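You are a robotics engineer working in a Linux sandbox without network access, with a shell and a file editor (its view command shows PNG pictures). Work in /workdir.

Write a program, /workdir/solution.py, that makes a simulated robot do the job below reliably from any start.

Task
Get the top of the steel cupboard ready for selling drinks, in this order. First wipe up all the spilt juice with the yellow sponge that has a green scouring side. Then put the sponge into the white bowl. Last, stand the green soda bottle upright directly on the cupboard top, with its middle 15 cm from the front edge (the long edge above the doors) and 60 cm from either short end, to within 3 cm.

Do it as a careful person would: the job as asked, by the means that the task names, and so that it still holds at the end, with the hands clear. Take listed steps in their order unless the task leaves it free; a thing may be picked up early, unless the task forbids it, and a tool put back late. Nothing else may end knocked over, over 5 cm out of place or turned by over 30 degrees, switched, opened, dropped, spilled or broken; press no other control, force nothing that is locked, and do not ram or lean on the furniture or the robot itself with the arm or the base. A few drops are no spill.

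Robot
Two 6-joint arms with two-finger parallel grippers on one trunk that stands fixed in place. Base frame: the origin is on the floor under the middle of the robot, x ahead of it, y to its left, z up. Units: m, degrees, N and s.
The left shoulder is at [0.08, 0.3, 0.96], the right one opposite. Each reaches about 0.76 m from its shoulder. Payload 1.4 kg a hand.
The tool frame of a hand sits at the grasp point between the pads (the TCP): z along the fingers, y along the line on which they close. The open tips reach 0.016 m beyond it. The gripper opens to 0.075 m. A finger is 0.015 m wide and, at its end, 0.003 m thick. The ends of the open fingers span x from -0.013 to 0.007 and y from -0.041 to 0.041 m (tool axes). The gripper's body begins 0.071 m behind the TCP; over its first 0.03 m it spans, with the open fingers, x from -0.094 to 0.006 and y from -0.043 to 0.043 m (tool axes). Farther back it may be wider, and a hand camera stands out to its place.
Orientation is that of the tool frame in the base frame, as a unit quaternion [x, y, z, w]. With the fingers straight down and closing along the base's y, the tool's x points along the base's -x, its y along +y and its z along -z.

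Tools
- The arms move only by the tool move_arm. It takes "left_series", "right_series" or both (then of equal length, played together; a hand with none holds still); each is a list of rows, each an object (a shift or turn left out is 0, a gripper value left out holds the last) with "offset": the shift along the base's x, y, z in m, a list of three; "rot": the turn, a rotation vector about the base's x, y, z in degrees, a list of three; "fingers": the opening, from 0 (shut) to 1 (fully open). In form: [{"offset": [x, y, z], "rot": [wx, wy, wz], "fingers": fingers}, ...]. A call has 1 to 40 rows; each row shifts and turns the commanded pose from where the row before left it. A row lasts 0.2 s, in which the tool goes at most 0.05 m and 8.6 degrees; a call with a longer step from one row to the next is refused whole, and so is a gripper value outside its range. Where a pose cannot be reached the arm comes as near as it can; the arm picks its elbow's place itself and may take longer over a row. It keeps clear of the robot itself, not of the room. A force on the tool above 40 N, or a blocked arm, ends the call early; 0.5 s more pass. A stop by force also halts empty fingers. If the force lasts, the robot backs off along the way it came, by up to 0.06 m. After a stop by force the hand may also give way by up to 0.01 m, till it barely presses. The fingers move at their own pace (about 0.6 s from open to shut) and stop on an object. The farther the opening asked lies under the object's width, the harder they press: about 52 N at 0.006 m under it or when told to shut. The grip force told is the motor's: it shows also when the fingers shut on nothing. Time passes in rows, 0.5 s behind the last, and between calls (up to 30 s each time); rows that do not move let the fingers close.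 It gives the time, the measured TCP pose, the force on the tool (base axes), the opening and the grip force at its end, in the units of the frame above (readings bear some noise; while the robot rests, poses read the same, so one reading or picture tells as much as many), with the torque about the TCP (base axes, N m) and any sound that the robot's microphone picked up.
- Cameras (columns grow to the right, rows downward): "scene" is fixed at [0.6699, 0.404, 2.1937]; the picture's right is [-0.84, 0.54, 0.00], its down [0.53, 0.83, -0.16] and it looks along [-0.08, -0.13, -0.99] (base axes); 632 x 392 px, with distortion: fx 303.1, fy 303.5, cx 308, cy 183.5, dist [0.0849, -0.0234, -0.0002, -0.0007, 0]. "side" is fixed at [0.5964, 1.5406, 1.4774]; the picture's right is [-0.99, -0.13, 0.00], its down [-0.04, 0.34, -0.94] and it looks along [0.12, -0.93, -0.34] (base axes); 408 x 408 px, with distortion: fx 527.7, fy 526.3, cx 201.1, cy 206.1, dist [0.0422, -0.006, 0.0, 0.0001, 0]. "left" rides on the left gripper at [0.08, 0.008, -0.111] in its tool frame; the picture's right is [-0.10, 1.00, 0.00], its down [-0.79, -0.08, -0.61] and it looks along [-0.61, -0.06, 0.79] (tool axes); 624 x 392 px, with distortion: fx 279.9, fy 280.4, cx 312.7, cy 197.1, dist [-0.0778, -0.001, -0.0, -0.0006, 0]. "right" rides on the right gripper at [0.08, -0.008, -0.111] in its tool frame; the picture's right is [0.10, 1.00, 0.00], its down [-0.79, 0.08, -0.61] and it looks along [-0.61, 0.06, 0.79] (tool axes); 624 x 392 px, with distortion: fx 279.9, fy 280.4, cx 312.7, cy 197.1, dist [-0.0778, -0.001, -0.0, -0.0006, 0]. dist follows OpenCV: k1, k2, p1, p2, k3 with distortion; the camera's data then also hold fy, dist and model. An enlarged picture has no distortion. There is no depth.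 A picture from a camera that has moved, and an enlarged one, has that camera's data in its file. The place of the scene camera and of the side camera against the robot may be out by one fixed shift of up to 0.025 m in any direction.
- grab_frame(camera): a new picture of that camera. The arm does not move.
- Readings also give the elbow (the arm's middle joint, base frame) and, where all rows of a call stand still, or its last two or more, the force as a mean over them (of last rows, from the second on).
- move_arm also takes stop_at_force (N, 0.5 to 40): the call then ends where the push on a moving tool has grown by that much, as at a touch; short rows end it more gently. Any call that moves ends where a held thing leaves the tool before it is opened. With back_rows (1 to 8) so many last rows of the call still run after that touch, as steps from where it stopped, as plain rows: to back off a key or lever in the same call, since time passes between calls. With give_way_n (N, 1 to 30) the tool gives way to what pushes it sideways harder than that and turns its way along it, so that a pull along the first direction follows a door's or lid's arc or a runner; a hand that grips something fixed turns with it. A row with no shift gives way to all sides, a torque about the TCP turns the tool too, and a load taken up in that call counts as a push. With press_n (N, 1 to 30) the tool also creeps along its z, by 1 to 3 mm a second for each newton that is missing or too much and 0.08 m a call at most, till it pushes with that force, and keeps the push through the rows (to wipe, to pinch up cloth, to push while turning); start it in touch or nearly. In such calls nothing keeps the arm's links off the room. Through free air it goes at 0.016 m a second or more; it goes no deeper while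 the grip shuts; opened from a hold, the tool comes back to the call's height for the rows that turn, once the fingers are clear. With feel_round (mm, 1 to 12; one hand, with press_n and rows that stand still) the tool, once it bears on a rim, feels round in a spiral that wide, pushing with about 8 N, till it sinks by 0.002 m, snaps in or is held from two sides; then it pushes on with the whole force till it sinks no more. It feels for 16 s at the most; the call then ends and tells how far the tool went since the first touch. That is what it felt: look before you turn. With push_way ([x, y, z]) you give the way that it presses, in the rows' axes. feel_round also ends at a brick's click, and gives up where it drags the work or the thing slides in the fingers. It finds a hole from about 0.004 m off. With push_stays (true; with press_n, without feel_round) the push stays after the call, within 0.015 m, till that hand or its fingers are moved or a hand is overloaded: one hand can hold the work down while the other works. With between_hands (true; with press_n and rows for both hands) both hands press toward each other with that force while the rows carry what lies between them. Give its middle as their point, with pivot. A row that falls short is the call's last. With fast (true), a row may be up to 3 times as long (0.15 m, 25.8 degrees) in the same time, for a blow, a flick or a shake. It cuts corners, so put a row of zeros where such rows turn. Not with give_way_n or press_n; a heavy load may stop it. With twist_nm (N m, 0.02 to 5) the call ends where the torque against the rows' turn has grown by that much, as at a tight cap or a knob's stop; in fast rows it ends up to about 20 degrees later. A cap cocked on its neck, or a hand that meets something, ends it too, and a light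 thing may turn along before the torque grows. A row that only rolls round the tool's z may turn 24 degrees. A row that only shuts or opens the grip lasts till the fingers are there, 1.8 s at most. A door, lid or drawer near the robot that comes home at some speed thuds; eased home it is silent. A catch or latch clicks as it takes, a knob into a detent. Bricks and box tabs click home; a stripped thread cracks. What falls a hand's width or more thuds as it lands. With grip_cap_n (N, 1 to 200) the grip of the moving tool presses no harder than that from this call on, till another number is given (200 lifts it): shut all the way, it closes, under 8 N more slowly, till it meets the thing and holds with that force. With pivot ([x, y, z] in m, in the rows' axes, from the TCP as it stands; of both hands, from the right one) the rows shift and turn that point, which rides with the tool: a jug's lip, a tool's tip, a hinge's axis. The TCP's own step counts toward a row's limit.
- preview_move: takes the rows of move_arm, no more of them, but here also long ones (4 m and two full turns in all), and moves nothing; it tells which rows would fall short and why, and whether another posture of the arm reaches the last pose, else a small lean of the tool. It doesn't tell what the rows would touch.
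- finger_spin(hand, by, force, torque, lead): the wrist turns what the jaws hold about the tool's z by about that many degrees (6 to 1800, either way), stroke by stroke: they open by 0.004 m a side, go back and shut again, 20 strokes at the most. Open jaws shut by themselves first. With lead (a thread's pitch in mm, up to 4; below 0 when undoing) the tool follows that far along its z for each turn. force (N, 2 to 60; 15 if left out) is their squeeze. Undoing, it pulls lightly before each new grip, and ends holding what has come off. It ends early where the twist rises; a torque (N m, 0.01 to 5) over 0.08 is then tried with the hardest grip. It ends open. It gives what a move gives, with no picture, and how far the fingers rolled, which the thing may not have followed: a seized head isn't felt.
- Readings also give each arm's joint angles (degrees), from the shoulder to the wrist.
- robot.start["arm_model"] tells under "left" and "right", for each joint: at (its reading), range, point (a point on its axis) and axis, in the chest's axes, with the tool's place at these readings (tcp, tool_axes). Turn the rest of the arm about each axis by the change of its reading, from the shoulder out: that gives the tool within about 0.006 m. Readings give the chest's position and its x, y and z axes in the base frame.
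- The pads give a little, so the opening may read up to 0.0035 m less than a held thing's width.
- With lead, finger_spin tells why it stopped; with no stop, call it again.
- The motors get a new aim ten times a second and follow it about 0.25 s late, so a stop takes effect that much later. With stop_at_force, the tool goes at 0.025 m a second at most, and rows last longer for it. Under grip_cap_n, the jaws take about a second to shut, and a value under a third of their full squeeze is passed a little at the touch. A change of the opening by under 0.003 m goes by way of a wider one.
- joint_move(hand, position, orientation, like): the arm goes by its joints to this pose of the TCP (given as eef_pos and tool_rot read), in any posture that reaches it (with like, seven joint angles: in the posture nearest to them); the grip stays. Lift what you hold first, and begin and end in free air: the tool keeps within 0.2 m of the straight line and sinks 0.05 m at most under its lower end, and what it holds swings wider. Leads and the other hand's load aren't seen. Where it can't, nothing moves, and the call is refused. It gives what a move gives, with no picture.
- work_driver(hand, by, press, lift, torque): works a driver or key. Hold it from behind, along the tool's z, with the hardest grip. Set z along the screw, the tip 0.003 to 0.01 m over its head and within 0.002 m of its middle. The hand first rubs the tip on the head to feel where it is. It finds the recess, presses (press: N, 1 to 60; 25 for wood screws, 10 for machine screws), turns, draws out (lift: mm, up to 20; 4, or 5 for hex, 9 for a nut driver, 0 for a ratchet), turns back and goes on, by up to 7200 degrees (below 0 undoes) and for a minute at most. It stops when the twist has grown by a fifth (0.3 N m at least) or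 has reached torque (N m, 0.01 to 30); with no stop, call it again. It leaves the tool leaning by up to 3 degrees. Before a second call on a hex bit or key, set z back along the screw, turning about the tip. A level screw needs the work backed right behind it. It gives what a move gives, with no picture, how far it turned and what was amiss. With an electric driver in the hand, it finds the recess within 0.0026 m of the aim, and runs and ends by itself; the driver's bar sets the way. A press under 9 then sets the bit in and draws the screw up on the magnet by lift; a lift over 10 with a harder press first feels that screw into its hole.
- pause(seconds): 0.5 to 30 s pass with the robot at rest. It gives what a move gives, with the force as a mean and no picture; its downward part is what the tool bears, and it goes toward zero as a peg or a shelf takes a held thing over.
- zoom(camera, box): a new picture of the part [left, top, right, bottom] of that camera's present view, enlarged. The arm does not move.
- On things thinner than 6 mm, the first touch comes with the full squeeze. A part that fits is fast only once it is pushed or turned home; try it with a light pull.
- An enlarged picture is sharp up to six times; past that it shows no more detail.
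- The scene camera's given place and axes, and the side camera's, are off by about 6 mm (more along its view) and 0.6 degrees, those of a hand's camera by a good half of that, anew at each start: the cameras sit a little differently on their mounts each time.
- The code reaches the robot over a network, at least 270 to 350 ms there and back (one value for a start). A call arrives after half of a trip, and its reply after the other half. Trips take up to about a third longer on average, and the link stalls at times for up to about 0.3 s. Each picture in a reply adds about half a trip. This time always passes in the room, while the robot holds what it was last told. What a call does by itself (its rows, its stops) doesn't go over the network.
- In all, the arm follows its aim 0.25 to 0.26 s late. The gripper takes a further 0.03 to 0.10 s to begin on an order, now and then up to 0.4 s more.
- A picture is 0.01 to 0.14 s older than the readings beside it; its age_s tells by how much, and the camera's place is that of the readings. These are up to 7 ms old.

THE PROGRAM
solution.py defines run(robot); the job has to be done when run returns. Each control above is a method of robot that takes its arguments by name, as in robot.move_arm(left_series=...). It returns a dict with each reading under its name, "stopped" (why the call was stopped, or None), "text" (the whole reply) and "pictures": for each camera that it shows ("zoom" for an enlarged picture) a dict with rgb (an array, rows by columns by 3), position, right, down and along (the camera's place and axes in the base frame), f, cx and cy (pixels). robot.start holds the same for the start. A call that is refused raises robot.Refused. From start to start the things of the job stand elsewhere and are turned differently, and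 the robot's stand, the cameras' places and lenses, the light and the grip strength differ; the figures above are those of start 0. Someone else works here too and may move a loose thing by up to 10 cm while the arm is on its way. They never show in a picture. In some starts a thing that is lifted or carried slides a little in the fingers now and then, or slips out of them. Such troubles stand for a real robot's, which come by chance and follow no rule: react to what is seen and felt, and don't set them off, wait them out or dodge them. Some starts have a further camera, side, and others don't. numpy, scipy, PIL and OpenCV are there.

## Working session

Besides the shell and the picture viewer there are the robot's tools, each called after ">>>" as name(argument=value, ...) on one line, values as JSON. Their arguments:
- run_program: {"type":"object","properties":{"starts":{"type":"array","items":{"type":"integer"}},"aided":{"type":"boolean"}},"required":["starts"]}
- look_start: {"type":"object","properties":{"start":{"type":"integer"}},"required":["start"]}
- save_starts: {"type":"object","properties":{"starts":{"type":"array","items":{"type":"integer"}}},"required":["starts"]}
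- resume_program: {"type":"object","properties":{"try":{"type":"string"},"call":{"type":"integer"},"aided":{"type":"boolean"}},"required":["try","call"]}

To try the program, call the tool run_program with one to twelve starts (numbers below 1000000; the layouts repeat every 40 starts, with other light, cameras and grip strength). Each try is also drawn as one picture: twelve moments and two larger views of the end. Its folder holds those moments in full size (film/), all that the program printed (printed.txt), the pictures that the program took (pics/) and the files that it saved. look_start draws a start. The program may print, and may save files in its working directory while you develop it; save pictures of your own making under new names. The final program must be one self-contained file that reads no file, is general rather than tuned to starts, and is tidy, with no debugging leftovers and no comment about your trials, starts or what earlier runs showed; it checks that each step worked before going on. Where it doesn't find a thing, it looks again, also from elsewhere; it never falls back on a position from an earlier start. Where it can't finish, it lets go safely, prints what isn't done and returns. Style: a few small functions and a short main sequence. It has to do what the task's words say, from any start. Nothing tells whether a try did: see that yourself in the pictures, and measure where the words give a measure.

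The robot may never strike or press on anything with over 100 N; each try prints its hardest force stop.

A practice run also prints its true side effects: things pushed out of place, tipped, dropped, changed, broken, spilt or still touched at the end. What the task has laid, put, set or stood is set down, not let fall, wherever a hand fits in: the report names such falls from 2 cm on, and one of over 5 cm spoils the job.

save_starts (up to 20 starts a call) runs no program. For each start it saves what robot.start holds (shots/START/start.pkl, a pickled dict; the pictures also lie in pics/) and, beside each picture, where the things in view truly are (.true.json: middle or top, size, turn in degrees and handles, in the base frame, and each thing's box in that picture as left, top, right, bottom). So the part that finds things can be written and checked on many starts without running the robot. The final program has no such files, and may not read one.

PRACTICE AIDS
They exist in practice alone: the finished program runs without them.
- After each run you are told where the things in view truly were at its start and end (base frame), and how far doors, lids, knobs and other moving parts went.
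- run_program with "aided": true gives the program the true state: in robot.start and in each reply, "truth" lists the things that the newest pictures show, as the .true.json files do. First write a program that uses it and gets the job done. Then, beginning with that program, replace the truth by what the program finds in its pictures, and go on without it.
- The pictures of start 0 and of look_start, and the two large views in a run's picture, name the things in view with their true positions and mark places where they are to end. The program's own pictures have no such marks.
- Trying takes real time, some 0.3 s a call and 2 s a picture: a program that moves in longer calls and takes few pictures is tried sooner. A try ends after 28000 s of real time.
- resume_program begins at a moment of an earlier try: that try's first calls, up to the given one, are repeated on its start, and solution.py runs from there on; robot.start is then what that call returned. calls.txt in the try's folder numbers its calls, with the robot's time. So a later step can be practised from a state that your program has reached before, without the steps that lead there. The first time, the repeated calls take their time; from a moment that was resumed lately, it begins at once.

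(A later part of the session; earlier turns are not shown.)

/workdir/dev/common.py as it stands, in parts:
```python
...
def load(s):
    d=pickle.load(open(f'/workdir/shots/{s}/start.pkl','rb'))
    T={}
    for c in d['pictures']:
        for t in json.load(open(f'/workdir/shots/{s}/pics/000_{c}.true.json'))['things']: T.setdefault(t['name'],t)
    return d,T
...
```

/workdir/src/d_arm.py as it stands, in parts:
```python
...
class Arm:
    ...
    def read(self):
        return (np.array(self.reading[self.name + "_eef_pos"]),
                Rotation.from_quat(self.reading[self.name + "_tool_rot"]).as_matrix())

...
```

```bash
cd /workdir/dev; cat > f5.py <<'EOF'
import pickle,numpy as np,sys
from scipy.spatial.transform import Rotation as Ro
np.set_printoptions(precision=4, suppress=True, linewidth=220)
L=pickle.load(open('/workdir/runs/'+sys.argv[1]+'/log.pkl','rb')); h=sys.argv[4]
A=[np.array(L[0][1][h+'_eef_pos']),Ro.from_quat(L[0][1][h+'_tool_rot'])]
for k,e in enumerate(L):
    if e[0]=='joint_move' and e[2]['hand']==h: A=[np.array(e[2]['position']),Ro.from_quat(e[2]['orientation'])]
    if e[0] not in('move_arm','joint_move'): continue
    r=e[1]; rows=e[2].get(h+'_series',[])
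    for x in rows: A[0]=A[0]+x['offset'];A[1]=Ro.from_rotvec(x['rot'],degrees=True)*A[1]
    p,R=np.array(r[h+'_eef_pos']),Ro.from_quat(r[h+'_tool_rot'])
    b=next((t for t in r['truth'] if t['name']=='soda bottle'),{})
    if int(sys.argv[2])<=k<=int(sys.argv[3]): print(k,e[0][0],r['t'],'aim z %.3f z %.3f'%(A[0][2],p[2]),'trail',round(1000*np.linalg.norm(A[0]-p)),round(np.degrees((A[1]*R.inv()).magnitude()),1),'w',r[h+'_width'],'foot',b.get('foot_top_z',[0])[0],len(rows),[round(1000*x['offset'][2]) for x in rows][-5:],(r.get('stopped') or '')[28:55])
    if r.get('stopped'): A=[p,R]
EOF
python3 f5.py 030_start15 22 32 left; python3 f5.py 029_start1 76 100 left;  python3 f5.py 029_start1 123 131 left
```

```text
22 m 160.2 aim z 1.084 z 1.030 trail 55 9.0 w 0.0542 foot 0.93 2 [0, 0] 
23 m 162.4 aim z 1.108 z 1.033 trail 75 11.1 w 0.0542 foot 0.933 6 [-4, -1, 20, 13, 3] 
24 m 164.2 aim z 1.108 z 0.998 trail 111 17.7 w 0.0542 foot 0.897 2 [0, 0] : the arm was blocked; the 
25 m 168.8 aim z 1.095 z 1.066 trail 30 4.2 w 0.0542 foot 0.961 18 [4, -7, -7, -7, -3] 
26 m 171.7 aim z 1.086 z 1.062 trail 25 2.9 w 0.054 foot 0.958 10 [3, 1, -4, -5, -2] 
27 m 173.0 aim z 1.086 z 1.062 trail 25 2.9 w 0.054 foot 0.958 2 [0, 0] 
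28 m 175.6 aim z 1.111 z 1.024 trail 87 12.2 w 0.054 foot 0.927 6 [-13, -2, 18, 13, 6] : the arm was blocked; the 
29 m 180.1 aim z 1.097 z 1.078 trail 20 2.9 w 0.054 foot 0.971 18 [2, -3, -6, -7, -3] 
30 m 183.1 aim z 1.089 z 1.073 trail 16 1.3 w 0.054 foot 0.968 10 [4, 2, -3, -4, -2] 
31 m 184.4 aim z 1.089 z 1.073 trail 16 1.3 w 0.054 foot 0.968 2 [0, 0] 
32 m 187.1 aim z 1.114 z 1.033 trail 81 11.4 w 0.054 foot 0.934 6 [-15, -7, 26, 14, 6] : the arm was blocked; the 
76 m 154.2 aim z 1.000 z 1.007 trail 8 0.8 w 0.0552 foot 0.903 2 [0, 0] 
78 m 158.7 aim z 1.088 z 1.030 trail 59 9.3 w 0.0552 foot 0.923 16 [8, 3, -13, -16, -7] 
80 m 162.1 aim z 1.104 z 1.007 trail 97 14.9 w 0.0552 foot 0.902 8 [3, 2, 3, -6, -3] : the arm was blocked; the 
81 m 164.2 aim z 0.971 z 1.006 trail 35 4.4 w 0.0552 foot 0.904 6 [-9, -6, -6, -5, -2] 
82 m 165.6 aim z 0.971 z 1.005 trail 34 4.5 w 0.0753 foot 0.904 2 [0, 0] 
83 m 168.7 aim z 1.050 z 1.061 trail 12 2.3 w 0.0753 foot 0.904 11 [8, 8, 5, 3, 1] 
84 m 173.9 aim z 1.029 z 1.047 trail 20 3.4 w 0.0753 foot 0.904 22 [0, 0, 0, 0, 0] 
85 j 175.0 aim z 1.030 z 1.032 trail 3 0.5 w 0.0753 foot 0.904 0 [] 
87 m 180.4 aim z 1.025 z 1.026 trail 3 0.5 w 0.0753 foot 0.904 20 [0, 0, 0, 0, 0] 
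89 m 182.7 aim z 1.041 z 1.041 trail 4 0.6 w 0.0753 foot 0.904 4 [3, 5, 5, 2] 
91 m 186.1 aim z 1.006 z 1.009 trail 4 0.3 w 0.0753 foot 0.904 10 [-5, -5, -4, -2, -1] 
92 m 188.9 aim z 1.001 z 1.008 trail 7 0.7 w 0.0753 foot 0.904 9 [0, 0, 0, 0, 0] 
93 m 190.8 aim z 1.001 z 1.008 trail 7 0.7 w 0.0556 foot 0.904 2 [0, 0] 
95 m 195.8 aim z 1.088 z 1.010 trail 78 13.6 w 0.0556 foot 0.902 16 [8, 3, -14, -17, -4] ): the arm was blocked; the
96 m 197.9 aim z 0.973 z 1.009 trail 36 5.5 w 0.0551 foot 0.902 6 [-9, -6, -6, -5, -2] 
97 m 199.3 aim z 0.973 z 1.009 trail 36 5.4 w 0.0748 foot 0.903 2 [0, 0] 
98 m 202.4 aim z 1.054 z 1.074 trail 22 4.0 w 0.0748 foot 0.903 11 [9, 8, 6, 3, 1] 
99 m 207.6 aim z 1.029 z 1.058 trail 30 5.5 w 0.0748 foot 0.903 22 [0, 0, 0, 0, 0] 
100 j 208.7 aim z 1.030 z 1.033 trail 4 0.6 w 0.0748 foot 0.903 0 [] 
123 m 255.2 aim z 0.998 z 1.009 trail 11 1.3 w 0.0746 foot 0.902 2 [-6, -6] 
124 m 257.9 aim z 1.003 z 1.009 trail 7 1.1 w 0.0746 foot 0.902 9 [0, 0, 0, 0, 0] 
125 m 259.8 aim z 1.003 z 1.010 trail 7 0.8 w 0.0542 foot 0.903 2 [0, 0] 
127 m 264.9 aim z 1.089 z 1.031 trail 58 9.4 w 0.0562 foot 0.903 16 [8, 3, -12, -14, -8] ): the arm was blocked; the
128 m 266.9 aim z 0.993 z 1.029 trail 36 4.4 w 0.0562 foot 0.903 6 [-11, -6, -6, -5, -2] 
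129 m 269.0 aim z 0.993 z 1.031 trail 38 4.7 w 0.0753 foot 0.904 2 [0, 0] 
130 m 271.8 aim z 1.072 z 1.068 trail 5 3.7 w 0.0753 foot 0.904 10 [9, 9, 6, 3, 1] 
131 m 277.1 aim z 1.029 z 1.032 trail 5 4.8 w 0.0753 foot 0.904 22 [-1, 0, 0, 0, 0] 
```

```bash
cd /workdir/dev; cat > f6.py <<'EOF'
import pickle,numpy as np,sys,glob,re
from scipy.spatial.transform import Rotation as Ro
for d in sorted(sum([glob.glob('/workdir/runs/'+a) for a in sys.argv[1:]],[])):
    L=pickle.load(open(d+'/log.pkl','rb')); o=[]
    txt=open(d+'/out.txt').read(); al=None
    for line in txt.splitlines():
        if 'aligned' in line: al=line.split('aligned')[1]
        m=re.match(r'MARK (before grip|laid|flat|lifted) t \S+ call (\d+)',line)
        if not m: continue
        k=int(m[2]); r=next(e[1] for e in L[k::-1] if e[0]=='move_arm')
        if r['left_eef_pos'][0]<0.37 or 'found bottle' in txt[:txt.index(line)]: continue
        s=next((t for t in r['truth'] if t['name']=='sponge'),None)
        p,R=np.array(r['left_eef_pos']),Ro.from_quat(r['left_tool_rot']).as_matrix(); u=R[:,2]*[1,1,0]; u/=np.linalg.norm(u); v=np.array([-u[1],u[0],0])
        dd=1000*(np.array(s['centre'])-p)
        o.append(f"{m[1][:4]} {dd@u:.0f},{dd@v:.0f},{dd[2]:.0f}"+(f" w{1000*r['left_width']:.0f}" if m[1] in('lifted','laid') else '')+(' tw'+al.split('] [')[1].replace('  ',' ')[:-1] if m[1]=='before grip' else ''))
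    print(d[-11:],' | '.join(o))
EOF
python3 f6.py '029*' '027*'
```

```text
/027_start1 befo 18,-1,-19 tw-1.6 2.1 -0.2 | lift 18,-1,-21 w45 | laid 18,-2,-18 w74 | flat 22,-2,-24 | lift 21,-1,-26 w48
027_start12 befo 19,-0,-5 tw-2.7 -2.4 -1.7 | lift 21,-1,-4 w48 | laid 20,1,-4 w74 | flat 16,-0,-5 | lift 16,-2,-6 w50
027_start13 befo 19,1,-10 tw 1.1 0. -1.5 | lift 19,-0,-12 w42 | laid 18,1,-9 w75 | flat 15,-1,-13 | lift 15,-1,-20 w28
027_start14 befo 14,1,-10 tw 0.6 -2. -0.4 | lift 15,0,-14 w36 | laid 15,1,-7 w75 | flat 11,1,-4 | lift 10,1,-8 w43
027_start23 befo 6,-3,4 tw 0.4 -4.  2.1 | lift 6,-3,5 w45 | laid 12,0,8 w75 | flat 2,-2,7 | lift 2,0,-3 w34
/027_start5 befo 11,3,8 tw-0.7 -4.5 -3.4 | lift 11,1,8 w48 | laid 15,-2,11 w75 | flat 2,-3,10 | lift 2,-0,4 w43
/029_start1 befo 20,-2,-19 tw-1.2 2.2 0.1 | lift 19,-1,-19 w48 | laid 18,-1,-17 w75 | flat 20,-1,-26 | lift 20,1,-29 w46
029_start15 befo 22,2,-23 tw 0.2 2.3 -1.  | lift 22,-0,-27 w36 | laid 22,-3,-26 w75 | flat 30,-3,-26 | lift 29,-2,-35 w27
029_start16 befo 21,-1,0 tw-0.6 -2.9 -3.1 | lift 22,1,-1 w46 | laid 25,1,-9 w75 | flat 19,-1,-13 | lift 19,1,-17 w48
029_start17 befo 22,-2,-2 tw-1.3 -1.9 -1.2 | lift 22,-1,-5 w43 | laid 24,-1,2 w75 | flat 18,0,-6 | lift 18,1,-11 w37
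029_start18 befo 14,3,-13 tw 0.6 0.7 -2.2 | lift 14,0,-17 w39 | laid 15,1,-16 w74 | flat 17,-0,-18 | lift 17,-1,-26 w29
029_start19 befo 26,23,10 tw-1.4 -1.7 -1.9 | lift 30,9,16 w26 | laid 31,11,19 w75 | flat 27,8,14 | lift 29,7,9 w25
029_start20 befo 24,2,-25 tw 2.7 2.7 -1.5 | lift 23,2,-29 w40 | laid 28,3,-24 w75 | flat 35,2,-32 | lift 34,3,-38 w37
029_start21 befo 12,-3,-5 tw 2.2 -1.4 -5.4 | lift 13,-1,-4 w45 | laid 13,1,4 w75 | flat 6,1,-6 | befo 14,-2,0 tw-0.8 -4.4 -2.7 | lift 13,0,-4 w36 | laid 15,1,5 w75 | flat 6,1,5 | lift 11,2,-0 w18 | befo 16,-0,6 tw 0. -4.2 -2.1 | lift 16,1,5 w45 | laid 16,1,5 w75 | flat 5,-0,8 | lift 5,-1,3 w36
```

```bash
cd /workdir; cat build.sh; wc -l src/*.py; cat src/a_head.py src/d_arm.py
```

```text
#!/bin/bash
cd /workdir
if [ "$1" = final ]; then cat src/[a-e]_*.py | grep -vE '^\s*(note|mark)\(' > solution.py
else cat src/[a-e]_*.py src/z_dev.py > solution.py; [ -n "$1" ] && echo "$1" >> solution.py; fi
python3 -m py_compile solution.py && wc -l solution.py
   54 src/a_head.py
  220 src/b_vision.py
   79 src/c_fit.py
  210 src/d_arm.py
  445 src/e_job.py
   18 src/x1.py
   45 src/z_dev.py
 1071 total
"""Wipe up the juice, put the sponge into the bowl, stand the bottle at its place.

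Places are measured in the overhead picture. A hand camera then tells how the
hand really stands against them, so that the errors of both drop out.
"""
from collections import namedtuple

import cv2
import numpy as np
from scipy import ndimage, optimize, signal
from scipy.spatial.transform import Rotation

TOP = 0.90                          # height of the cupboard top
TOP_LENGTH, TOP_DEPTH = 1.21, 0.60
GOAL_FROM_FRONT = 0.15
SPONGE_LENGTH, SPONGE_WIDTH, SPONGE_HEIGHT = 0.091, 0.061, 0.031
BOWL_RADIUS, BOWL_HEIGHT = 0.075, 0.068
BOTTLE_HEIGHT, BOTTLE_RADIUS, CAP_RADIUS, BOTTLE_WEIGHT = 0.236, 0.031, 0.016, 5.1
ARM_BASES = {"left": np.array([0.06, 0.3, 0.96]), "right": np.array([0.06, -0.3, 0.96])}
UP = np.array([0.0, 0.0, 1.0])

Top = namedtuple("Top", "front middle")             # x of the front edge, y midway between the ends
Sponge = namedtuple("Sponge", "place heading")
Hold = namedtuple("Hold", "pitch back")             # of the hand, and how far the TCP is behind a thing's middle
Model = namedtuple("Model", "shapes least_green gap lowest")    # convex clouds of points, and how they show


class GiveUp(Exception):
    """A step cannot be finished."""


class Upset(Exception):
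    """Something was not as expected; the step starts afresh."""


def unit(heading):
    """Level unit vector for a heading in degrees."""
    return np.array([np.cos(np.radians(heading)), np.sin(np.radians(heading)), 0.0])


def at(place, height):
    """The point at this height over a place on the cupboard top."""
    return np.array([place[0], place[1], TOP + height])


def apart(a, b):
    """Level distance between two places."""
    return float(np.hypot(a[0] - b[0], a[1] - b[1]))


def ring(centre, radius):
    return centre + radius * np.array([unit(a) for a in range(0, 360, 10)])




# ---------------------------------------------------------------- the arms

UPPER_ARM, FOREARM, WRIST, FOREARM_KINK = 0.264, 0.25224, 0.0738, 13.76
SHOULDER_OUT, WRIST_TO_TCP = 0.02, np.array([0.044, 0.0, 0.1665])
HAND_LEVER = WRIST_TO_TCP + [0, 0, WRIST]
LOWEST_JOINTS, HIGHEST_JOINTS = np.array([-140, -85, 28, -86, -86, -115]), np.array([140, 115, 170, 86, 86, 115])
STIFFNESS = np.array([80, 80, 80, 10, 10, 10])                  # N m per radian
STICTION = np.array([0.25, 0.75, 0.65, 0.6, 0.3, 0.3])          # degrees that each joint trails its aim


def tool(heading, pitch):
    """The axes of a hand that points along a heading, raised by pitch from straight down."""
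    return Rotation.from_euler("ZY", [heading, 180 - pitch], degrees=True).as_matrix()


def turn_between(start, end):
    return Rotation.from_matrix(end @ start.T).as_rotvec(degrees=True)


def turned(axes, turn):
    return Rotation.from_rotvec(turn, degrees=True).as_matrix() @ axes


def eased(count):
    """Shares of a way that starts and ends gently."""
    return (1 - np.cos(np.linspace(0, np.pi, count + 1)[1:])) / 2


def joints_for(base, place, axes):
    """The six joint angles for a TCP pose; with a straight elbow where it lies out of reach."""
    x, y, z = place - axes @ WRIST_TO_TCP - base
    swing = np.arctan2(y, x)
    lean, yaw, roll = (Rotation.from_euler("z", -swing) * Rotation.from_matrix(axes)).as_euler("YXZ")
    lean = (lean + np.pi / 4) % (2 * np.pi) - np.pi / 4
    out, up = np.hypot(x, y) - SHOULDER_OUT - WRIST * np.sin(lean), z - WRIST * np.cos(lean)
    bend = np.arccos(np.clip((out ** 2 + up ** 2 - UPPER_ARM ** 2 - FOREARM ** 2) / (2 * UPPER_ARM * FOREARM), -1, 1))
    shoulder = np.arctan2(out, up) - np.arctan2(FOREARM * np.sin(bend), UPPER_ARM + FOREARM * np.cos(bend))
    elbow = bend + np.radians(FOREARM_KINK)
    return np.degrees([swing, shoulder, elbow, lean - shoulder - elbow, yaw, roll])


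def pose_for(base, joints):
    swing, shoulder, elbow, wrist, yaw, roll = np.radians(joints)
    leans = np.array([shoulder, shoulder + elbow - np.radians(FOREARM_KINK), shoulder + elbow + wrist])
    links = np.array([UPPER_ARM, FOREARM, WRIST])
    axes = (Rotation.from_euler("z", swing) * Rotation.from_euler("YXZ", [leans[2], yaw, roll])).as_matrix()
    out = SHOULDER_OUT + links @ np.sin(leans)
    return base + out * unit(joints[0]) + links @ np.cos(leans) * UP + axes @ WRIST_TO_TCP, axes


def sag_per_newton(base, joints):
    """The degrees by which each joint's aim must lead to bear one newton at the TCP."""
    height = pose_for(base, joints)[0][2]
    levers = np.array([pose_for(base, joints + step)[0][2] - height for step in 0.1 * np.eye(6)]) / np.radians(0.1)
    return np.degrees(levers / STIFFNESS)


class Arm:
    """One arm. Its poses are those of the overhead picture: the readings, shifted and twisted at the wrist."""

    def __init__(self, robot, name):
        self.robot, self.name, self.reading = robot, name, robot.start
        self.base = ARM_BASES[name]
        self.side = np.sign(self.base[1])
        self.shift, self.twist = np.zeros(3), np.eye(3)
        self.aim = self.read()
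        self.load, self.trim = 0.0, np.zeros(6)
        self.holding = self.aim_unsure = False

    def read(self):
        return (np.array(self.reading[self.name + "_eef_pos"]),
                Rotation.from_quat(self.reading[self.name + "_tool_rot"]).as_matrix())

    def pose(self):
        place, axes = self.read()
        return place + self.shift + (axes @ self.twist - axes) @ HAND_LEVER, axes @ self.twist

    def width(self):
        return self.reading[self.name + "_width"]

    def outward(self, place):
        """The heading from the arm's base to a place."""
        return np.degrees(np.arctan2(place[1] - self.base[1], place[0] - self.base[0]))

    def joints(self, place, axes):
        read_axes = axes @ self.twist.T
        return joints_for(self.base, place - self.shift + (read_axes - axes) @ HAND_LEVER, read_axes)

    def reaches(self, place, axes, margin=0):
        joints = self.joints(place, axes)
        return (joints > LOWEST_JOINTS + margin).all() and (joints < HIGHEST_JOINTS - margin).all()

    def nearest_joints(self, place, axes):
        """The joint angles for a pose, drawn in toward the arm's base as far as is needed."""
        for back in np.arange(0, 0.06, 0.001):
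            joints = self.joints(place - back * unit(self.outward(place)), axes)
            if joints[2] >= LOWEST_JOINTS[2]:
                return np.clip(joints, LOWEST_JOINTS, HIGHEST_JOINTS)
        raise Upset("the place is out of reach")

    def send(self, poses, fingers=None, **options):
        rows = []
        for place, axes in poses:
            offset, turn = place - self.aim[0], turn_between(self.aim[1], axes)
            parts = 1 + int(max(np.linalg.norm(offset) / 0.049, np.linalg.norm(turn) / 8.5))
            row = {"offset": (offset / parts).tolist(), "rot": (turn / parts).tolist()}
            rows += parts * [row if fingers is None else {**row, "fingers": fingers}]
            self.aim = place, axes
        for first in range(0, len(rows), 40):
            self.reading = self.robot.move_arm(**{self.name + "_series": rows[first:first + 40]}, **options)
            if self.reading["stopped"]:
                self.aim, self.load, self.aim_unsure = self.read(), 0.0, True
                raise Upset(f"the {self.name} arm stopped: {self.reading['stopped']}")
        if self.holding and self.width() < 0.015:
            self.holding = False
            raise Upset("the fingers are empty")

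    def follow(self, path, fingers=None):
        """Go through rows of joint angles and load. The aims lead by what friction and the load hold back."""
        now = joints_for(self.base, *self.read())
        lead = joints_for(self.base, *self.aim) - now - self.trim - self.load * sag_per_newton(self.base, now)
        friction = np.clip(lead, -STICTION, STICTION)
        unexplained = lead - friction
        poses = []
        for share, (joints, self.load) in zip(eased(len(path)), path):
            friction, now = np.clip(friction + 4 * (joints - now), -STICTION, STICTION), joints
            lead = friction + self.load * sag_per_newton(self.base, joints) + self.trim + (1 - share) * unexplained
            poses.append(pose_for(self.base, np.clip(joints + lead, LOWEST_JOINTS - 1.5, HIGHEST_JOINTS + 1.5)))
        self.send(poses, fingers)
        note('  move', self.name, 'rows', len(path), 'load', self.load, 'at', self.pose()[0], 'err', (1000 * (self.read()[0] - pose_for(self.base, now)[0])).round(1), 'dq', (joints_for(self.base, *self.read()) - now).round(1), 'w', self.width())

    def swing(self, place, axes, fingers=None):
        """Go to a pose by the joints, through free air."""
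        start, end = joints_for(self.base, *self.read()), self.nearest_joints(place, axes)
        count = 3 + int(max(30 * np.linalg.norm(place - self.pose()[0]), np.linalg.norm(end - start) / 5.5))
        self.follow([(start + share * (end - start), 0.0) for share in eased(count)], fingers)

    def line(self, start, end):
        """The joint angles along the straight line between two poses, and the degrees gone up to each."""
        turn = turn_between(start[1], end[1])
        joints = np.array([self.nearest_joints(start[0] + share * (end[0] - start[0]), turned(start[1], share * turn))
                           for share in np.linspace(0, 1, 16)])
        return joints, np.r_[0, np.cumsum(np.linalg.norm(np.diff(joints, axis=0), axis=1) + 1e-6)]

    def slide_through(self, legs):
        """Go in straight lines, in one call. Each leg is a pose, the load at its end and its number of rows.

        The joints, not the hand, start and stop gently: a jolt sets the stretched arm swinging.
        """
        path, start, start_load = [], self.pose(), self.load
        for end, load, count in legs:
            joints, gone = self.line(start, end)
            path += [(np.array([np.interp(share * gone[-1], gone, joint) for joint in joints.T]),
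                      start_load + share * (load - start_load)) for share in eased(count)]
            start, start_load = end, load
        self.follow(path)

    def slide(self, place, axes=None, speed=0.1, load=0.0):
        """Go to a pose in a straight line. The load is a weight to bear, or below zero a push down."""
        start = self.pose()
        end = place, start[1] if axes is None else axes
        count = max(7.5 * np.linalg.norm(place - start[0]) / speed, self.line(start, end)[1][-1] / 3.5)
        self.slide_through([(end, load, 2 + int(count + 1.2 * abs(load - self.load)))])

    def settle(self, place, axes, within=0.003):
        """Trim the aims till the free hand rests at a pose."""
        goal = self.nearest_joints(place, axes)
        for _ in range(3):
            if np.linalg.norm(pose_for(self.base, goal)[0] - self.read()[0]) < within:
                return
            self.trim = np.clip(self.trim + 0.5 * (goal - joints_for(self.base, *self.read())), -1.5, 1.5)
            self.slide(place, axes, speed=0.05)

    def grip(self, opening, **options):
        self.send([self.aim] * 2, opening, **options)

    def wait(self, seconds):
        self.send([self.aim] * int(seconds / 0.2))

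    def picture(self):
        """The hand camera's picture, with the place and axes that the camera has as last seen."""
        pic = self.robot.grab_frame(camera=self.name)["pictures"][self.name]
        (read_place, read_axes), (place, axes) = self.read(), self.pose()
        turn = axes @ read_axes.T
        return {**pic, "position": place + turn @ (pic["position"] - read_place),
                **{axis: turn @ pic[axis] for axis in ("right", "down", "along")}}

    def align(self, model, leeway):
        """Learn from the hand's picture how the hand really stands to a thing; returns by how much that changed."""
        place, axes = self.pose()
        fit = fit_hand(self.picture(), place, model, leeway)
        if fit is None or np.linalg.norm(fit[0][:2]) > 0.015 + 2 * leeway:
            raise Upset("the thing is not where it was")
        self.twist = self.twist @ axes.T @ fit[1] @ axes
        self.shift = self.shift + place + fit[0] - self.pose()[0]
        note('  aligned', (1000 * self.shift).round(1), turn_between(np.eye(3), self.twist).round(1))
        return np.linalg.norm(fit[0])

    def rest(self):
        """Draw back in front of the cupboard, out of the overhead camera's way."""
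        place, axes = np.array([0.33, 0.35 * self.side, 1.03]), tool(0, 30)
        self.shift, self.twist, self.trim = np.zeros(3), np.eye(3), np.zeros(6)
        self.swing(place, axes)
        if self.aim_unsure:
            self.reading = self.robot.joint_move(hand=self.name, position=place.tolist(),
                                                 orientation=Rotation.from_matrix(axes).as_quat().tolist(),
                                                 like=self.reading[self.name + "_joint angles"])
            self.aim, self.aim_unsure = (place, axes), False
```

```bash
cd /workdir; cat src/e_job.py; cat src/z_dev.py
```

```text
# ---------------------------------------------------------------- looking round

class Workplace:
    """The arms, the cameras and the cupboard top."""

    def __init__(self, robot):
        self.robot = robot
        self.arms = self.left, self.right = Arm(robot, "left"), Arm(robot, "right")
        self.top = None

    def overhead(self):
        return self.robot.grab_frame(camera="scene")["pictures"]["scene"]

    def close_up(self, place, radius):
        pic = self.robot.start["pictures"]["scene"]
        pixels = np.clip(project(pic, ring(at(place, 0.03), radius)), 0, pic["rgb"].shape[1::-1])
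        box = [int(v) for v in (*pixels.min(0), *pixels.max(0))]
        return self.robot.zoom(camera="scene", box=box)["pictures"]["zoom"]

    def views(self):
        """Pictures of the top, each from somewhere else."""
        yield self.overhead()
        yield self.overhead()
        for arm in self.arms:
            if not arm.holding:
                for heading in (0, -30 * arm.side):
                    arm.swing(np.array([0.36, 0.25 * arm.side, 1.13]), tool(heading, 28))
                    pic = arm.picture()
                    arm.rest()
                    yield pic
        if "side" in self.robot.start["pictures"]:
            yield self.robot.grab_frame(camera="side")["pictures"]["side"]

    def find(self, name, finder):
        for pic in self.views():
            found = finder(pic, self.top) if self.top else finder(pic)
            if found is not None:
                note('found', name, found if name != 'juice' else (found.mean(0), len(found)))
                return found
        raise GiveUp(f"I cannot find the {name}")


def attempts(step, work, count=6):
    """Run a step till it tells that it is done; after an upset, let go, draw back and begin it again."""
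    for _ in range(count):
        try:
            if step():
                return
        except Upset as upset:
            print("Trying again:", upset)
            withdraw(work)
    raise GiveUp("it did not work in several attempts")


def withdraw(work):
    """Set down what the hands hold, let go and draw back."""
    for arm in work.arms:
        place, axes = arm.pose()
        if place[0] > 0.37:
            down, arm.holding = 0.025 * (arm.holding and arm.width() > 0.015), False
            arm.slide(place - down * UP, speed=0.04)
            arm.grip(1)
            arm.slide(place - 0.08 * unit(arm.outward(place)) + 0.04 * UP)
            arm.rest()


# ---------------------------------------------------------------- the sponge

STEEP, FLAT = Hold(51, 0.022), Hold(84, 0.024)      # the holds for wiping, and for reaching into the bowl
GRIP_HEIGHT, CARRY_HEIGHT, BOWL_PITCH = 0.025, 0.025, 72


def sponge_pose(place, heading, up=0.0, hold=STEEP):
    """The hand's pose at the rear of a sponge whose underside is so far up over a place."""
    return at(place, GRIP_HEIGHT + up) - hold.back * unit(heading), tool(heading, hold.pitch)


def before_sponge(place, heading, up):
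    """The hand's pose on the slanting way down to a sponge."""
    return sponge_pose(at(place, 0) - 0.4 * up * unit(heading), heading, up)


def lengthwise(arm, sponge):
    """The heading along the sponge that points away from the arm."""
    outward = arm.outward(sponge.place)
    return outward + (sponge.heading - outward + 90) % 180 - 90


def can_take(arm, place, heading):
    return all(arm.reaches(*before_sponge(place, heading, up)) for up in (0, 0.04))


def free_place(work, pic, wish, farthest):
    """The spot of bare steel with room for the sponge that lies nearest to the wish."""
    plan = plan_of_top(pic, 0, work.top)
    taken = (plan.red + plan.blue > 0.2) | (plan.blue > 0.3) | ~plan.on(work.top, 0.005)
    bowl = find_bowl(pic, work.top)
    if bowl is not None:
        taken |= plan.within(bowl, BOWL_RADIUS + 0.01)
    room = ndimage.distance_transform_edt(~ndimage.binary_opening(taken, iterations=2)) * plan.step
    beyond = np.maximum(np.hypot(plan.x - work.left.base[0], plan.y - work.left.base[1]) - farthest, 0)
    return plan.peak(4 * np.minimum(room, 0.065) - 4 * beyond - np.hypot(plan.x - wish[0], plan.y - wish[1]))[0]


def turn_sponge(arm, sponge, goal):
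    """With the fingertips on its back, draw the sponge to the goal and turn it to point at the arm."""
    def tips(place, heading, up=0.0):
        return at(place, SPONGE_HEIGHT + 0.009 + up) - 0.013 * unit(heading), tool(heading, pitch)

    pitch = np.interp(apart(sponge.place - arm.shift[:2], arm.base), [0.6, 0.67], [46, 56])
    outward = arm.outward(sponge.place)
    off = lengthwise(arm, sponge) - arm.outward(goal)
    turn = -np.sign(off) * np.clip(abs(off) - 10, 0, 65)
    headings = [outward - share * turn for share in (0.5, 0.4, 0.3, 0.2, 0.1)]
    heading = next((h for h in headings if arm.reaches(*tips(sponge.place, h, 0.03), 4)), outward)
    while abs(turn) > 5 and not arm.reaches(*tips(goal, heading + turn), 2):
        turn *= 0.9
    note('turn', turn, 'from', heading, 'to', goal)
    arm.swing(*tips(sponge.place, heading, 0.03), fingers=0.5)
    arm.align(sponge_model(sponge), 0.006)
    arm.slide(*tips(sponge.place, heading, 0.01))
    arm.slide(*tips(sponge.place, heading), load=-3.0)
    arm.slide(*tips(goal, heading + turn), speed=0.05, load=-3.0)
    arm.slide(*tips(goal, heading + turn, 0.05))
    arm.grip(1)


def take_sponge(work):
    """Take the sponge by its long sides. One that lies awkwardly is only turned; returns whether it is held."""
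    arm = work.left
    sponge = work.find("sponge", find_sponge)
    heading, nearer = lengthwise(arm, sponge), free_place(work, work.overhead(), sponge.place, 0.55)
    handy = can_take(arm, sponge.place, heading)
    arm.swing(*before_sponge(sponge.place, heading if handy else arm.outward(sponge.place), 0.07), fingers=1)
    arm.align(sponge_model(sponge), 0.015)
    if not (handy and can_take(arm, sponge.place, heading)):
        turn_sponge(arm, sponge, nearer)
        arm.rest()
        return False
    for _ in range(3):
        arm.slide(*before_sponge(sponge.place, heading, 0.04))
        arm.settle(*before_sponge(sponge.place, heading, 0.04))
        if arm.align(sponge_model(sponge), 0.006) < 0.005:
            break
    arm.slide(*sponge_pose(sponge.place, heading), speed=0.05)
    arm.settle(*sponge_pose(sponge.place, heading), within=0.004)
    mark('before grip')
    arm.grip(0, grip_cap_n=10)
    arm.holding = True
    arm.slide(arm.pose()[0] + 0.035 * UP, speed=0.06)
    mark('lifted')
    return True


def carry(arm, place, bowl):
    """Bring the held sponge low over a place, passing in front of the bowl."""
    start = arm.pose()[0]
    start = start + STEEP.back * unit(arm.outward(start))
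    stops = [place]
    if min(apart(point, bowl) for point in np.linspace(start[:2], place[:2], 12)) < BOWL_RADIUS + 0.06:
        radius = apart(bowl, arm.base) - BOWL_RADIUS - 0.065
        stops = [arm.base + min(radius, apart(end, arm.base)) * unit(arm.outward(end)) for end in (start, place)] + stops
    arm.slide(at(arm.pose()[0], GRIP_HEIGHT + CARRY_HEIGHT))
    for stop in stops:
        arm.slide(*sponge_pose(stop, arm.outward(stop), CARRY_HEIGHT), speed=0.15)


def sponge_offset(arm, pic, hold):
    """How far the far end of the held sponge is seen from where it should be; zero if it is hidden."""
    place, axes = arm.pose()
    along = axes @ tool(0, hold.pitch)[0]
    end = place + (hold.back + SPONGE_LENGTH / 2) * along + (SPONGE_HEIGHT - GRIP_HEIGHT) * UP
    plan = Plan(pic, end[2] - TOP, end, 0.1, 0.001)
    parts = blobs((greenness(plan.red, plan.blue) > 0.2) & plan.seen & plan.within(end, 0.07), 500)
    if not parts:
        return np.zeros(3)
    heading = np.degrees(np.arctan2(along[1], along[0]))
    ways = np.array([unit(heading), unit(heading + 90)])
    ahead, aside = ways[:, :2] @ (plan.points(max(parts, key=np.sum)) - end[:2]).T
    tip = np.percentile(ahead, 98)
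    right, left = np.percentile(aside[ahead > tip - 0.02], [2, 98])
    note('track', round(1000 * tip), round(500 * (left + right)), 'width', round(1000 * (left - right)))
    return [tip, (left + right) / 2] @ ways if left - right > SPONGE_WIDTH - 0.015 else np.zeros(3)


def track_sponge(work, hold):
    """Correct the left hand's place by the sponge that it holds, once that is seen to stay put."""
    for _ in range(3):
        pic = work.overhead()
        offset = sponge_offset(work.left, pic, hold)
        work.left.shift = work.left.shift + offset
        if np.linalg.norm(offset) < 0.008:
            break
        work.left.wait(1.0)
    return pic


def wipe(work, juice, bowl):
    """Draw the sponge sideways over the juice, row by row."""
    arm = work.left
    middle = juice.mean(0)
    heading = arm.outward(middle)
    ways = np.array([unit(heading)[:2], unit(heading + 90)[:2]])
    ahead, aside = ((juice - middle) @ ways.T).T
    spare = SPONGE_LENGTH / 2 - 0.02
    rows = sorted([ahead.min() + spare, ahead.max() - spare])
    sides = [aside.max() + 0.015, aside.min() - 0.015]

    def spot(row, side):
        place = middle + np.array([row, side]) @ ways
        while apart(place + (SPONGE_LENGTH / 2) * ways[0], bowl) < BOWL_RADIUS + 0.005:
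            place = place - 0.003 * ways[0]
        return place

    start = spot(rows[0], sides[0] + 0.03)
    carry(arm, start, bowl)
    track_sponge(work, STEEP)
    arm.slide(*sponge_pose(start, heading, 0.003))
    arm.slide(*sponge_pose(start, heading, 0), load=-2.0)
    mark('pressing')
    for row, side in ((0, 1), (1, 1), (1, 0), (0, 0)):
        arm.slide(*sponge_pose(spot(rows[row], sides[side]), heading, 0), speed=0.07, load=-2.0)
        mark('stroke')


def parking_place(work):
    """A free spot for the sponge at the front edge, left of the middle."""
    return free_place(work, work.overhead(), (work.top.front + 0.07, work.top.middle + 0.19), 0.6)


def wipe_up(work):
    """Wipe till no juice is to be seen."""
    juice = work.find("juice", find_juice)
    middle = juice.mean(0)

    def step():
        nonlocal juice
        if not work.left.holding and not take_sponge(work):
            return False
        bowl = work.find("bowl", find_bowl)
        wipe(work, juice, bowl)
        carry(work.left, parking_place(work), bowl)
        plan = Plan(work.close_up(middle, 0.15), 0, middle, 0.13, 0.001)
        left_over = ndimage.binary_opening(juice_mask(plan, work.top) & plan.within(middle, 0.1), iterations=2)
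        note('left over', left_over.sum())
        if left_over.sum() > 15:
            juice = plan.points(left_over)
        return left_over.sum() <= 15

    attempts(step, work, 10)


def flatten_grip(arm, place):
    """Lay the sponge down and take it again with a flat hand, which reaches farther into the bowl.

    This is done at the front edge, where the hand's camera can hang below the top.
    """
    heading = arm.outward(place)
    arm.slide(*sponge_pose(place, heading, 0), speed=0.05, load=-1.0)
    arm.holding = False
    arm.grip(1)
    mark('laid')
    arm.slide(*sponge_pose(place, heading, hold=FLAT))
    arm.settle(*sponge_pose(place, heading, hold=FLAT))
    mark('flat')
    arm.grip(0, grip_cap_n=10)
    arm.holding = True
    arm.slide(arm.pose()[0] + 0.03 * UP, speed=0.06)
    mark('lifted')


def lay_in_bowl(work, bowl):
    arm = work.left

    def over(height, back=0.0):
        heading, pitch = arm.outward(bowl), FLAT.pitch if height else BOWL_PITCH
        return at(bowl, BOWL_HEIGHT - 0.002 + height) - (FLAT.back + back) * unit(heading), tool(heading, pitch)

    arm.slide(at(arm.pose()[0], BOWL_HEIGHT + 0.06))
    for back in (0.1, 0.0, 0.0):
        arm.slide(*over(0.06, back), speed=0.15)
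        seen = find_bowl(track_sponge(work, FLAT), work.top, near=bowl)
        note('bowl', seen)
        if seen is not None and apart(seen, bowl) > 0.013:
            bowl = seen
        elif not back:
            break
    arm.slide(*over(0), speed=0.03)
    mark('in bowl')
    arm.holding = False
    for opening in (0.7, 0.85, 1.0):
        arm.grip(opening)
    mark('released')
    arm.slide(*over(0.06, 0.03))
    arm.rest()


def stow_sponge(work):
    """Lay the sponge into the bowl, till it is seen there."""
    def step():
        if not work.left.holding:
            if sponge_in_bowl(work):
                return True
            if not take_sponge(work):
                return False
        bowl, place = work.find("bowl", find_bowl), parking_place(work)
        if apart(place, work.left.pose()[0]) > STEEP.back + 0.02:
            carry(work.left, place, bowl)
        flatten_grip(work.left, place)
        try:
            lay_in_bowl(work, bowl)
        finally:
            if work.left.holding:
                for up in (0.1, 0.025):
                    work.left.slide(*sponge_pose(place, work.left.outward(place), up, FLAT))
        return False

    attempts(step, work, 8)


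def sponge_in_bowl(work):
    bowl = work.find("bowl", find_bowl)
    plan = Plan(work.close_up(bowl, 0.15), 0.05, bowl, 0.13)
    sponge = sponge_colours(plan) & plan.seen
    inside = (sponge & plan.within(bowl, BOWL_RADIUS)).sum() * plan.step ** 2
    outside = (sponge & plan.within(bowl, BOWL_RADIUS + 0.03)).sum() * plan.step ** 2 - inside
    note('in bowl', inside, outside)
    return inside > 0.4 * SPONGE_LENGTH * SPONGE_WIDTH and outside < 0.15 * inside


# ---------------------------------------------------------------- the bottle

WAIST_HEIGHT, WAIST, BOTTLE_CLEARANCE = 0.085, Hold(76, -0.008), 0.022


def bottle_pose(arm, place, back=0.0, up=0.0):
    heading = arm.outward(place)
    return at(place, WAIST_HEIGHT + up) - (WAIST.back + back) * unit(heading), tool(heading, WAIST.pitch)


def take_bottle(arm, place):
    """Grip the bottle at its waist; higher if it leans, lest the camera touch the top. Returns by how much."""
    arm.swing(*bottle_pose(arm, place, 0.13, 0.04), fingers=1)
    arm.align(bottle_model(place), 0.015)
    for _ in range(3):
        arm.slide(*bottle_pose(arm, place, 0.09, 0.035))
        arm.settle(*bottle_pose(arm, place, 0.09, 0.035))
        if arm.align(bottle_model(place), 0.005) < 0.006:
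            break
    higher = np.interp(np.linalg.norm(turn_between(np.eye(3), arm.twist)), [7, 13], [0, 0.02])
    arm.slide(*bottle_pose(arm, place, 0.05, higher), speed=0.05)
    arm.settle(*bottle_pose(arm, place, 0.05, higher))
    arm.slide(*bottle_pose(arm, place, 0, higher), speed=0.05)
    mark('before grip')
    arm.grip(0, grip_cap_n=200)
    mark('gripped')
    arm.holding = True
    return higher


def label_view(arm):
    """The near side of the held bottle, unrolled: a row for each millimetre, from just over the fingers down."""
    pic, (place, axes) = arm.picture(), arm.pose()
    down, angle = np.meshgrid(np.arange(-0.016, 0.08, 0.001), np.radians(np.arange(-44, 45, 2)), indexing="ij")
    points = np.dstack([WAIST.back - BOTTLE_RADIUS * np.cos(angle), BOTTLE_RADIUS * np.sin(angle), -down])
    u, v = np.moveaxis(project(pic, place + points @ tool(0, WAIST.pitch) @ axes.T).astype(np.float32), -1, 0)
    bright = np.log(cv2.GaussianBlur(pic["rgb"][..., 0], (0, 0), 1.5) + np.float32(10))
    view = cv2.remap(bright, u, v, cv2.INTER_LINEAR, borderMode=cv2.BORDER_REPLICATE)
    return view - cv2.GaussianBlur(view, (0, 0), 5)


def slid_down(arm, first_view):
    """How far the bottle has slid down in the fingers since a view of its label."""
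    likeness = cv2.matchTemplate(label_view(arm), first_view[4:40, 7:-7], cv2.TM_CCOEFF_NORMED).max(1)
    note('slid', likeness.argmax() - 4, 'likeness', round(float(likeness.max()), 2))
    if likeness.max() < 0.4 or likeness.argmax() > 52 or arm.width() < 0.045:
        raise Upset("the bottle has slipped")
    return 0.001 * (likeness.argmax() - 4)


def move_bottle(arm, place, goal, higher):
    """Carry the bottle low and in short stages, raised by what it has slid, so that it drags nothing along.

    Each stage is a small hop. The loaded arm trails its aim far, and counts as blocked if a call ends idle.
    """
    def hop(start, end, up, *first):
        arm.slide_through([*first, (bottle_pose(arm, (start + end) / 2, up=up + 0.012), BOTTLE_WEIGHT, 5),
                           (bottle_pose(arm, end, up=up), BOTTLE_WEIGHT, 3)])
        mark('borne')
        return higher + slid_down(arm, first_view)

    first_view, allowed_for = label_view(arm), higher
    slid = hop(place, place, BOTTLE_CLEARANCE + higher, (arm.pose(), BOTTLE_WEIGHT, 8))
    spots = np.linspace(place, goal, 2 + int(apart(place, goal) / 0.033))
    for start, end in zip(spots, spots[1:]):
        while slid > allowed_for + 0.006:
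            allowed_for, slid = slid, hop(start, start, BOTTLE_CLEARANCE + slid)
        slid = hop(start, end, BOTTLE_CLEARANCE + allowed_for)
    arm.slide_through([(bottle_pose(arm, goal, up=slid - 0.004), load, 8) for load in (BOTTLE_WEIGHT, 0.0)])
    mark('unloaded')
    arm.holding = False
    arm.grip(0.85)
    arm.grip(1)
    mark('open')
    arm.slide(arm.pose()[0] - 0.1 * unit(arm.outward(goal)), speed=0.06)
    mark('back')
    arm.rest()


def stand_bottle(work):
    """Stand the bottle at its place; correct it till it is seen there."""
    goal = np.array([work.top.front + GOAL_FROM_FRONT, work.top.middle])

    def step():
        place = work.find("bottle", find_bottle)
        note('bottle off', (1000 * (place - goal)).round(1))
        if apart(place, goal) < 0.012:
            return True
        arm = min(work.arms, key=lambda arm: max(apart(place, arm.base), apart(goal, arm.base)))
        move_bottle(arm, place, goal, take_bottle(arm, place))
        return False

    attempts(step, work)


# ---------------------------------------------------------------- the job

def run(robot):
    work = Workplace(robot)
    steps = [(wipe_up, "wiping up the juice"), (stow_sponge, "putting the sponge into the bowl"),
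             (stand_bottle, "standing the bottle at its place")]
    try:
        for arm in work.arms:
            arm.slide(arm.pose()[0] + [-0.02, 0, 0.08], speed=0.2)
            arm.rest()
        work.top = work.find("cupboard top", find_top)
        while steps:
            steps[0][0](work)
            steps.pop(0)
        print("The job is done.")
    except (GiveUp, Upset, robot.Refused) as trouble:
        print(f"Not done: {'; '.join(words for _, words in steps)} ({trouble}).")
        withdraw(work)


# ---- development wrapper
import sys, pickle, traceback
np.set_printoptions(precision=4, suppress=True, linewidth=220)
_real_run, _LOG, _ST = run, [], {}
def note(*a): print(*a)
def _truth(names=('sponge', 'soda bottle', 'cereal bowl')):
    T = {t['name']: t for t in _ST['r'].get('truth', [])}; o = []
    for n in names:
        if n in T:
            t = T[n]; o.append(f"{n[:6]} {t['centre']}" + (f" tilt {t['tilt']}" if t.get('tilt') else '') + (f" foot {t['foot_top_z'][0]}" if n == 'soda bottle' else ''))
            if n == 'sponge' and 'corners' in t:
                c = np.array(t['corners']); e = max([c[1]-c[0]+c[2]-c[3], c[2]-c[1]+c[3]-c[0]], key=lambda v: np.linalg.norm(v[:2]))
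                o[-1] += f" yaw {np.degrees(np.arctan2(e[1], e[0])) % 180:.0f}"
    return ' | '.join(o)
def mark(tag):
    print('MARK', tag, 't', _ST['r'].get('t'), 'call', _ST['n'], _truth())
    if tag in SNAP and 'side' in _ST['robot'].start['pictures']:
        p = _ST['robot'].start['pictures']['side']; c = np.array(_ST['r'][_ST['hand'] + '_eef_pos'])
        uv = np.clip(project(p, c + 0.14 * np.r_[np.eye(3), -np.eye(3)]), 0, p['rgb'].shape[1::-1])
        try: _ST['robot'].zoom(camera='side', box=[int(v) for v in (*uv.min(0), *uv.max(0))])
        except Exception as e: print('snap failed', e)
class _Rec:
    def __init__(s, robot): s._r = robot; s.start = robot.start; s.Refused = robot.Refused
    def __getattr__(s, name):
        def call(**kw):
            r = getattr(s._r, name)(**kw); _ST['n'] += 1
            if 't' in r: _ST['r'] = r
            if name == 'move_arm': _ST['hand'] = 'left' if 'left_series' in kw else 'right'
            if name in ('grab_frame', 'zoom'): _LOG.append(('pic', r, kw, _ST['r'], kw['camera']))
            else: _LOG.append((name, r, kw))
            if r.get('stopped') or any('reach' in k or 'sound' in k or 'hear' in k for k in r):
                print('!!', {k: v for k, v in r.items() if not k.startswith(('left_', 'right_', 'chest', 'truth', 'text', 'pictures'))}, _truth())
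            return r
        return call
def run(robot):
    sys.stdout = open('out.txt', 'w'); rec = _Rec(robot); _ST.update(r=robot.start, n=0, robot=rec); _LOG.append(('start', robot.start, None))
    try: mark('start'); _real_run(rec); mark('end')
    except Exception: traceback.print_exc(file=sys.stdout)
    finally:
        pickle.dump(_LOG, open('log.pkl', 'wb')); sys.stdout.flush(); sys.stdout = sys.__stdout__
        for l in open('out.txt'):
            if l.startswith(('Trying', 'Not done', 'The job', 'Traceback')): print(l.rstrip()[:150])
SNAP = ()
```

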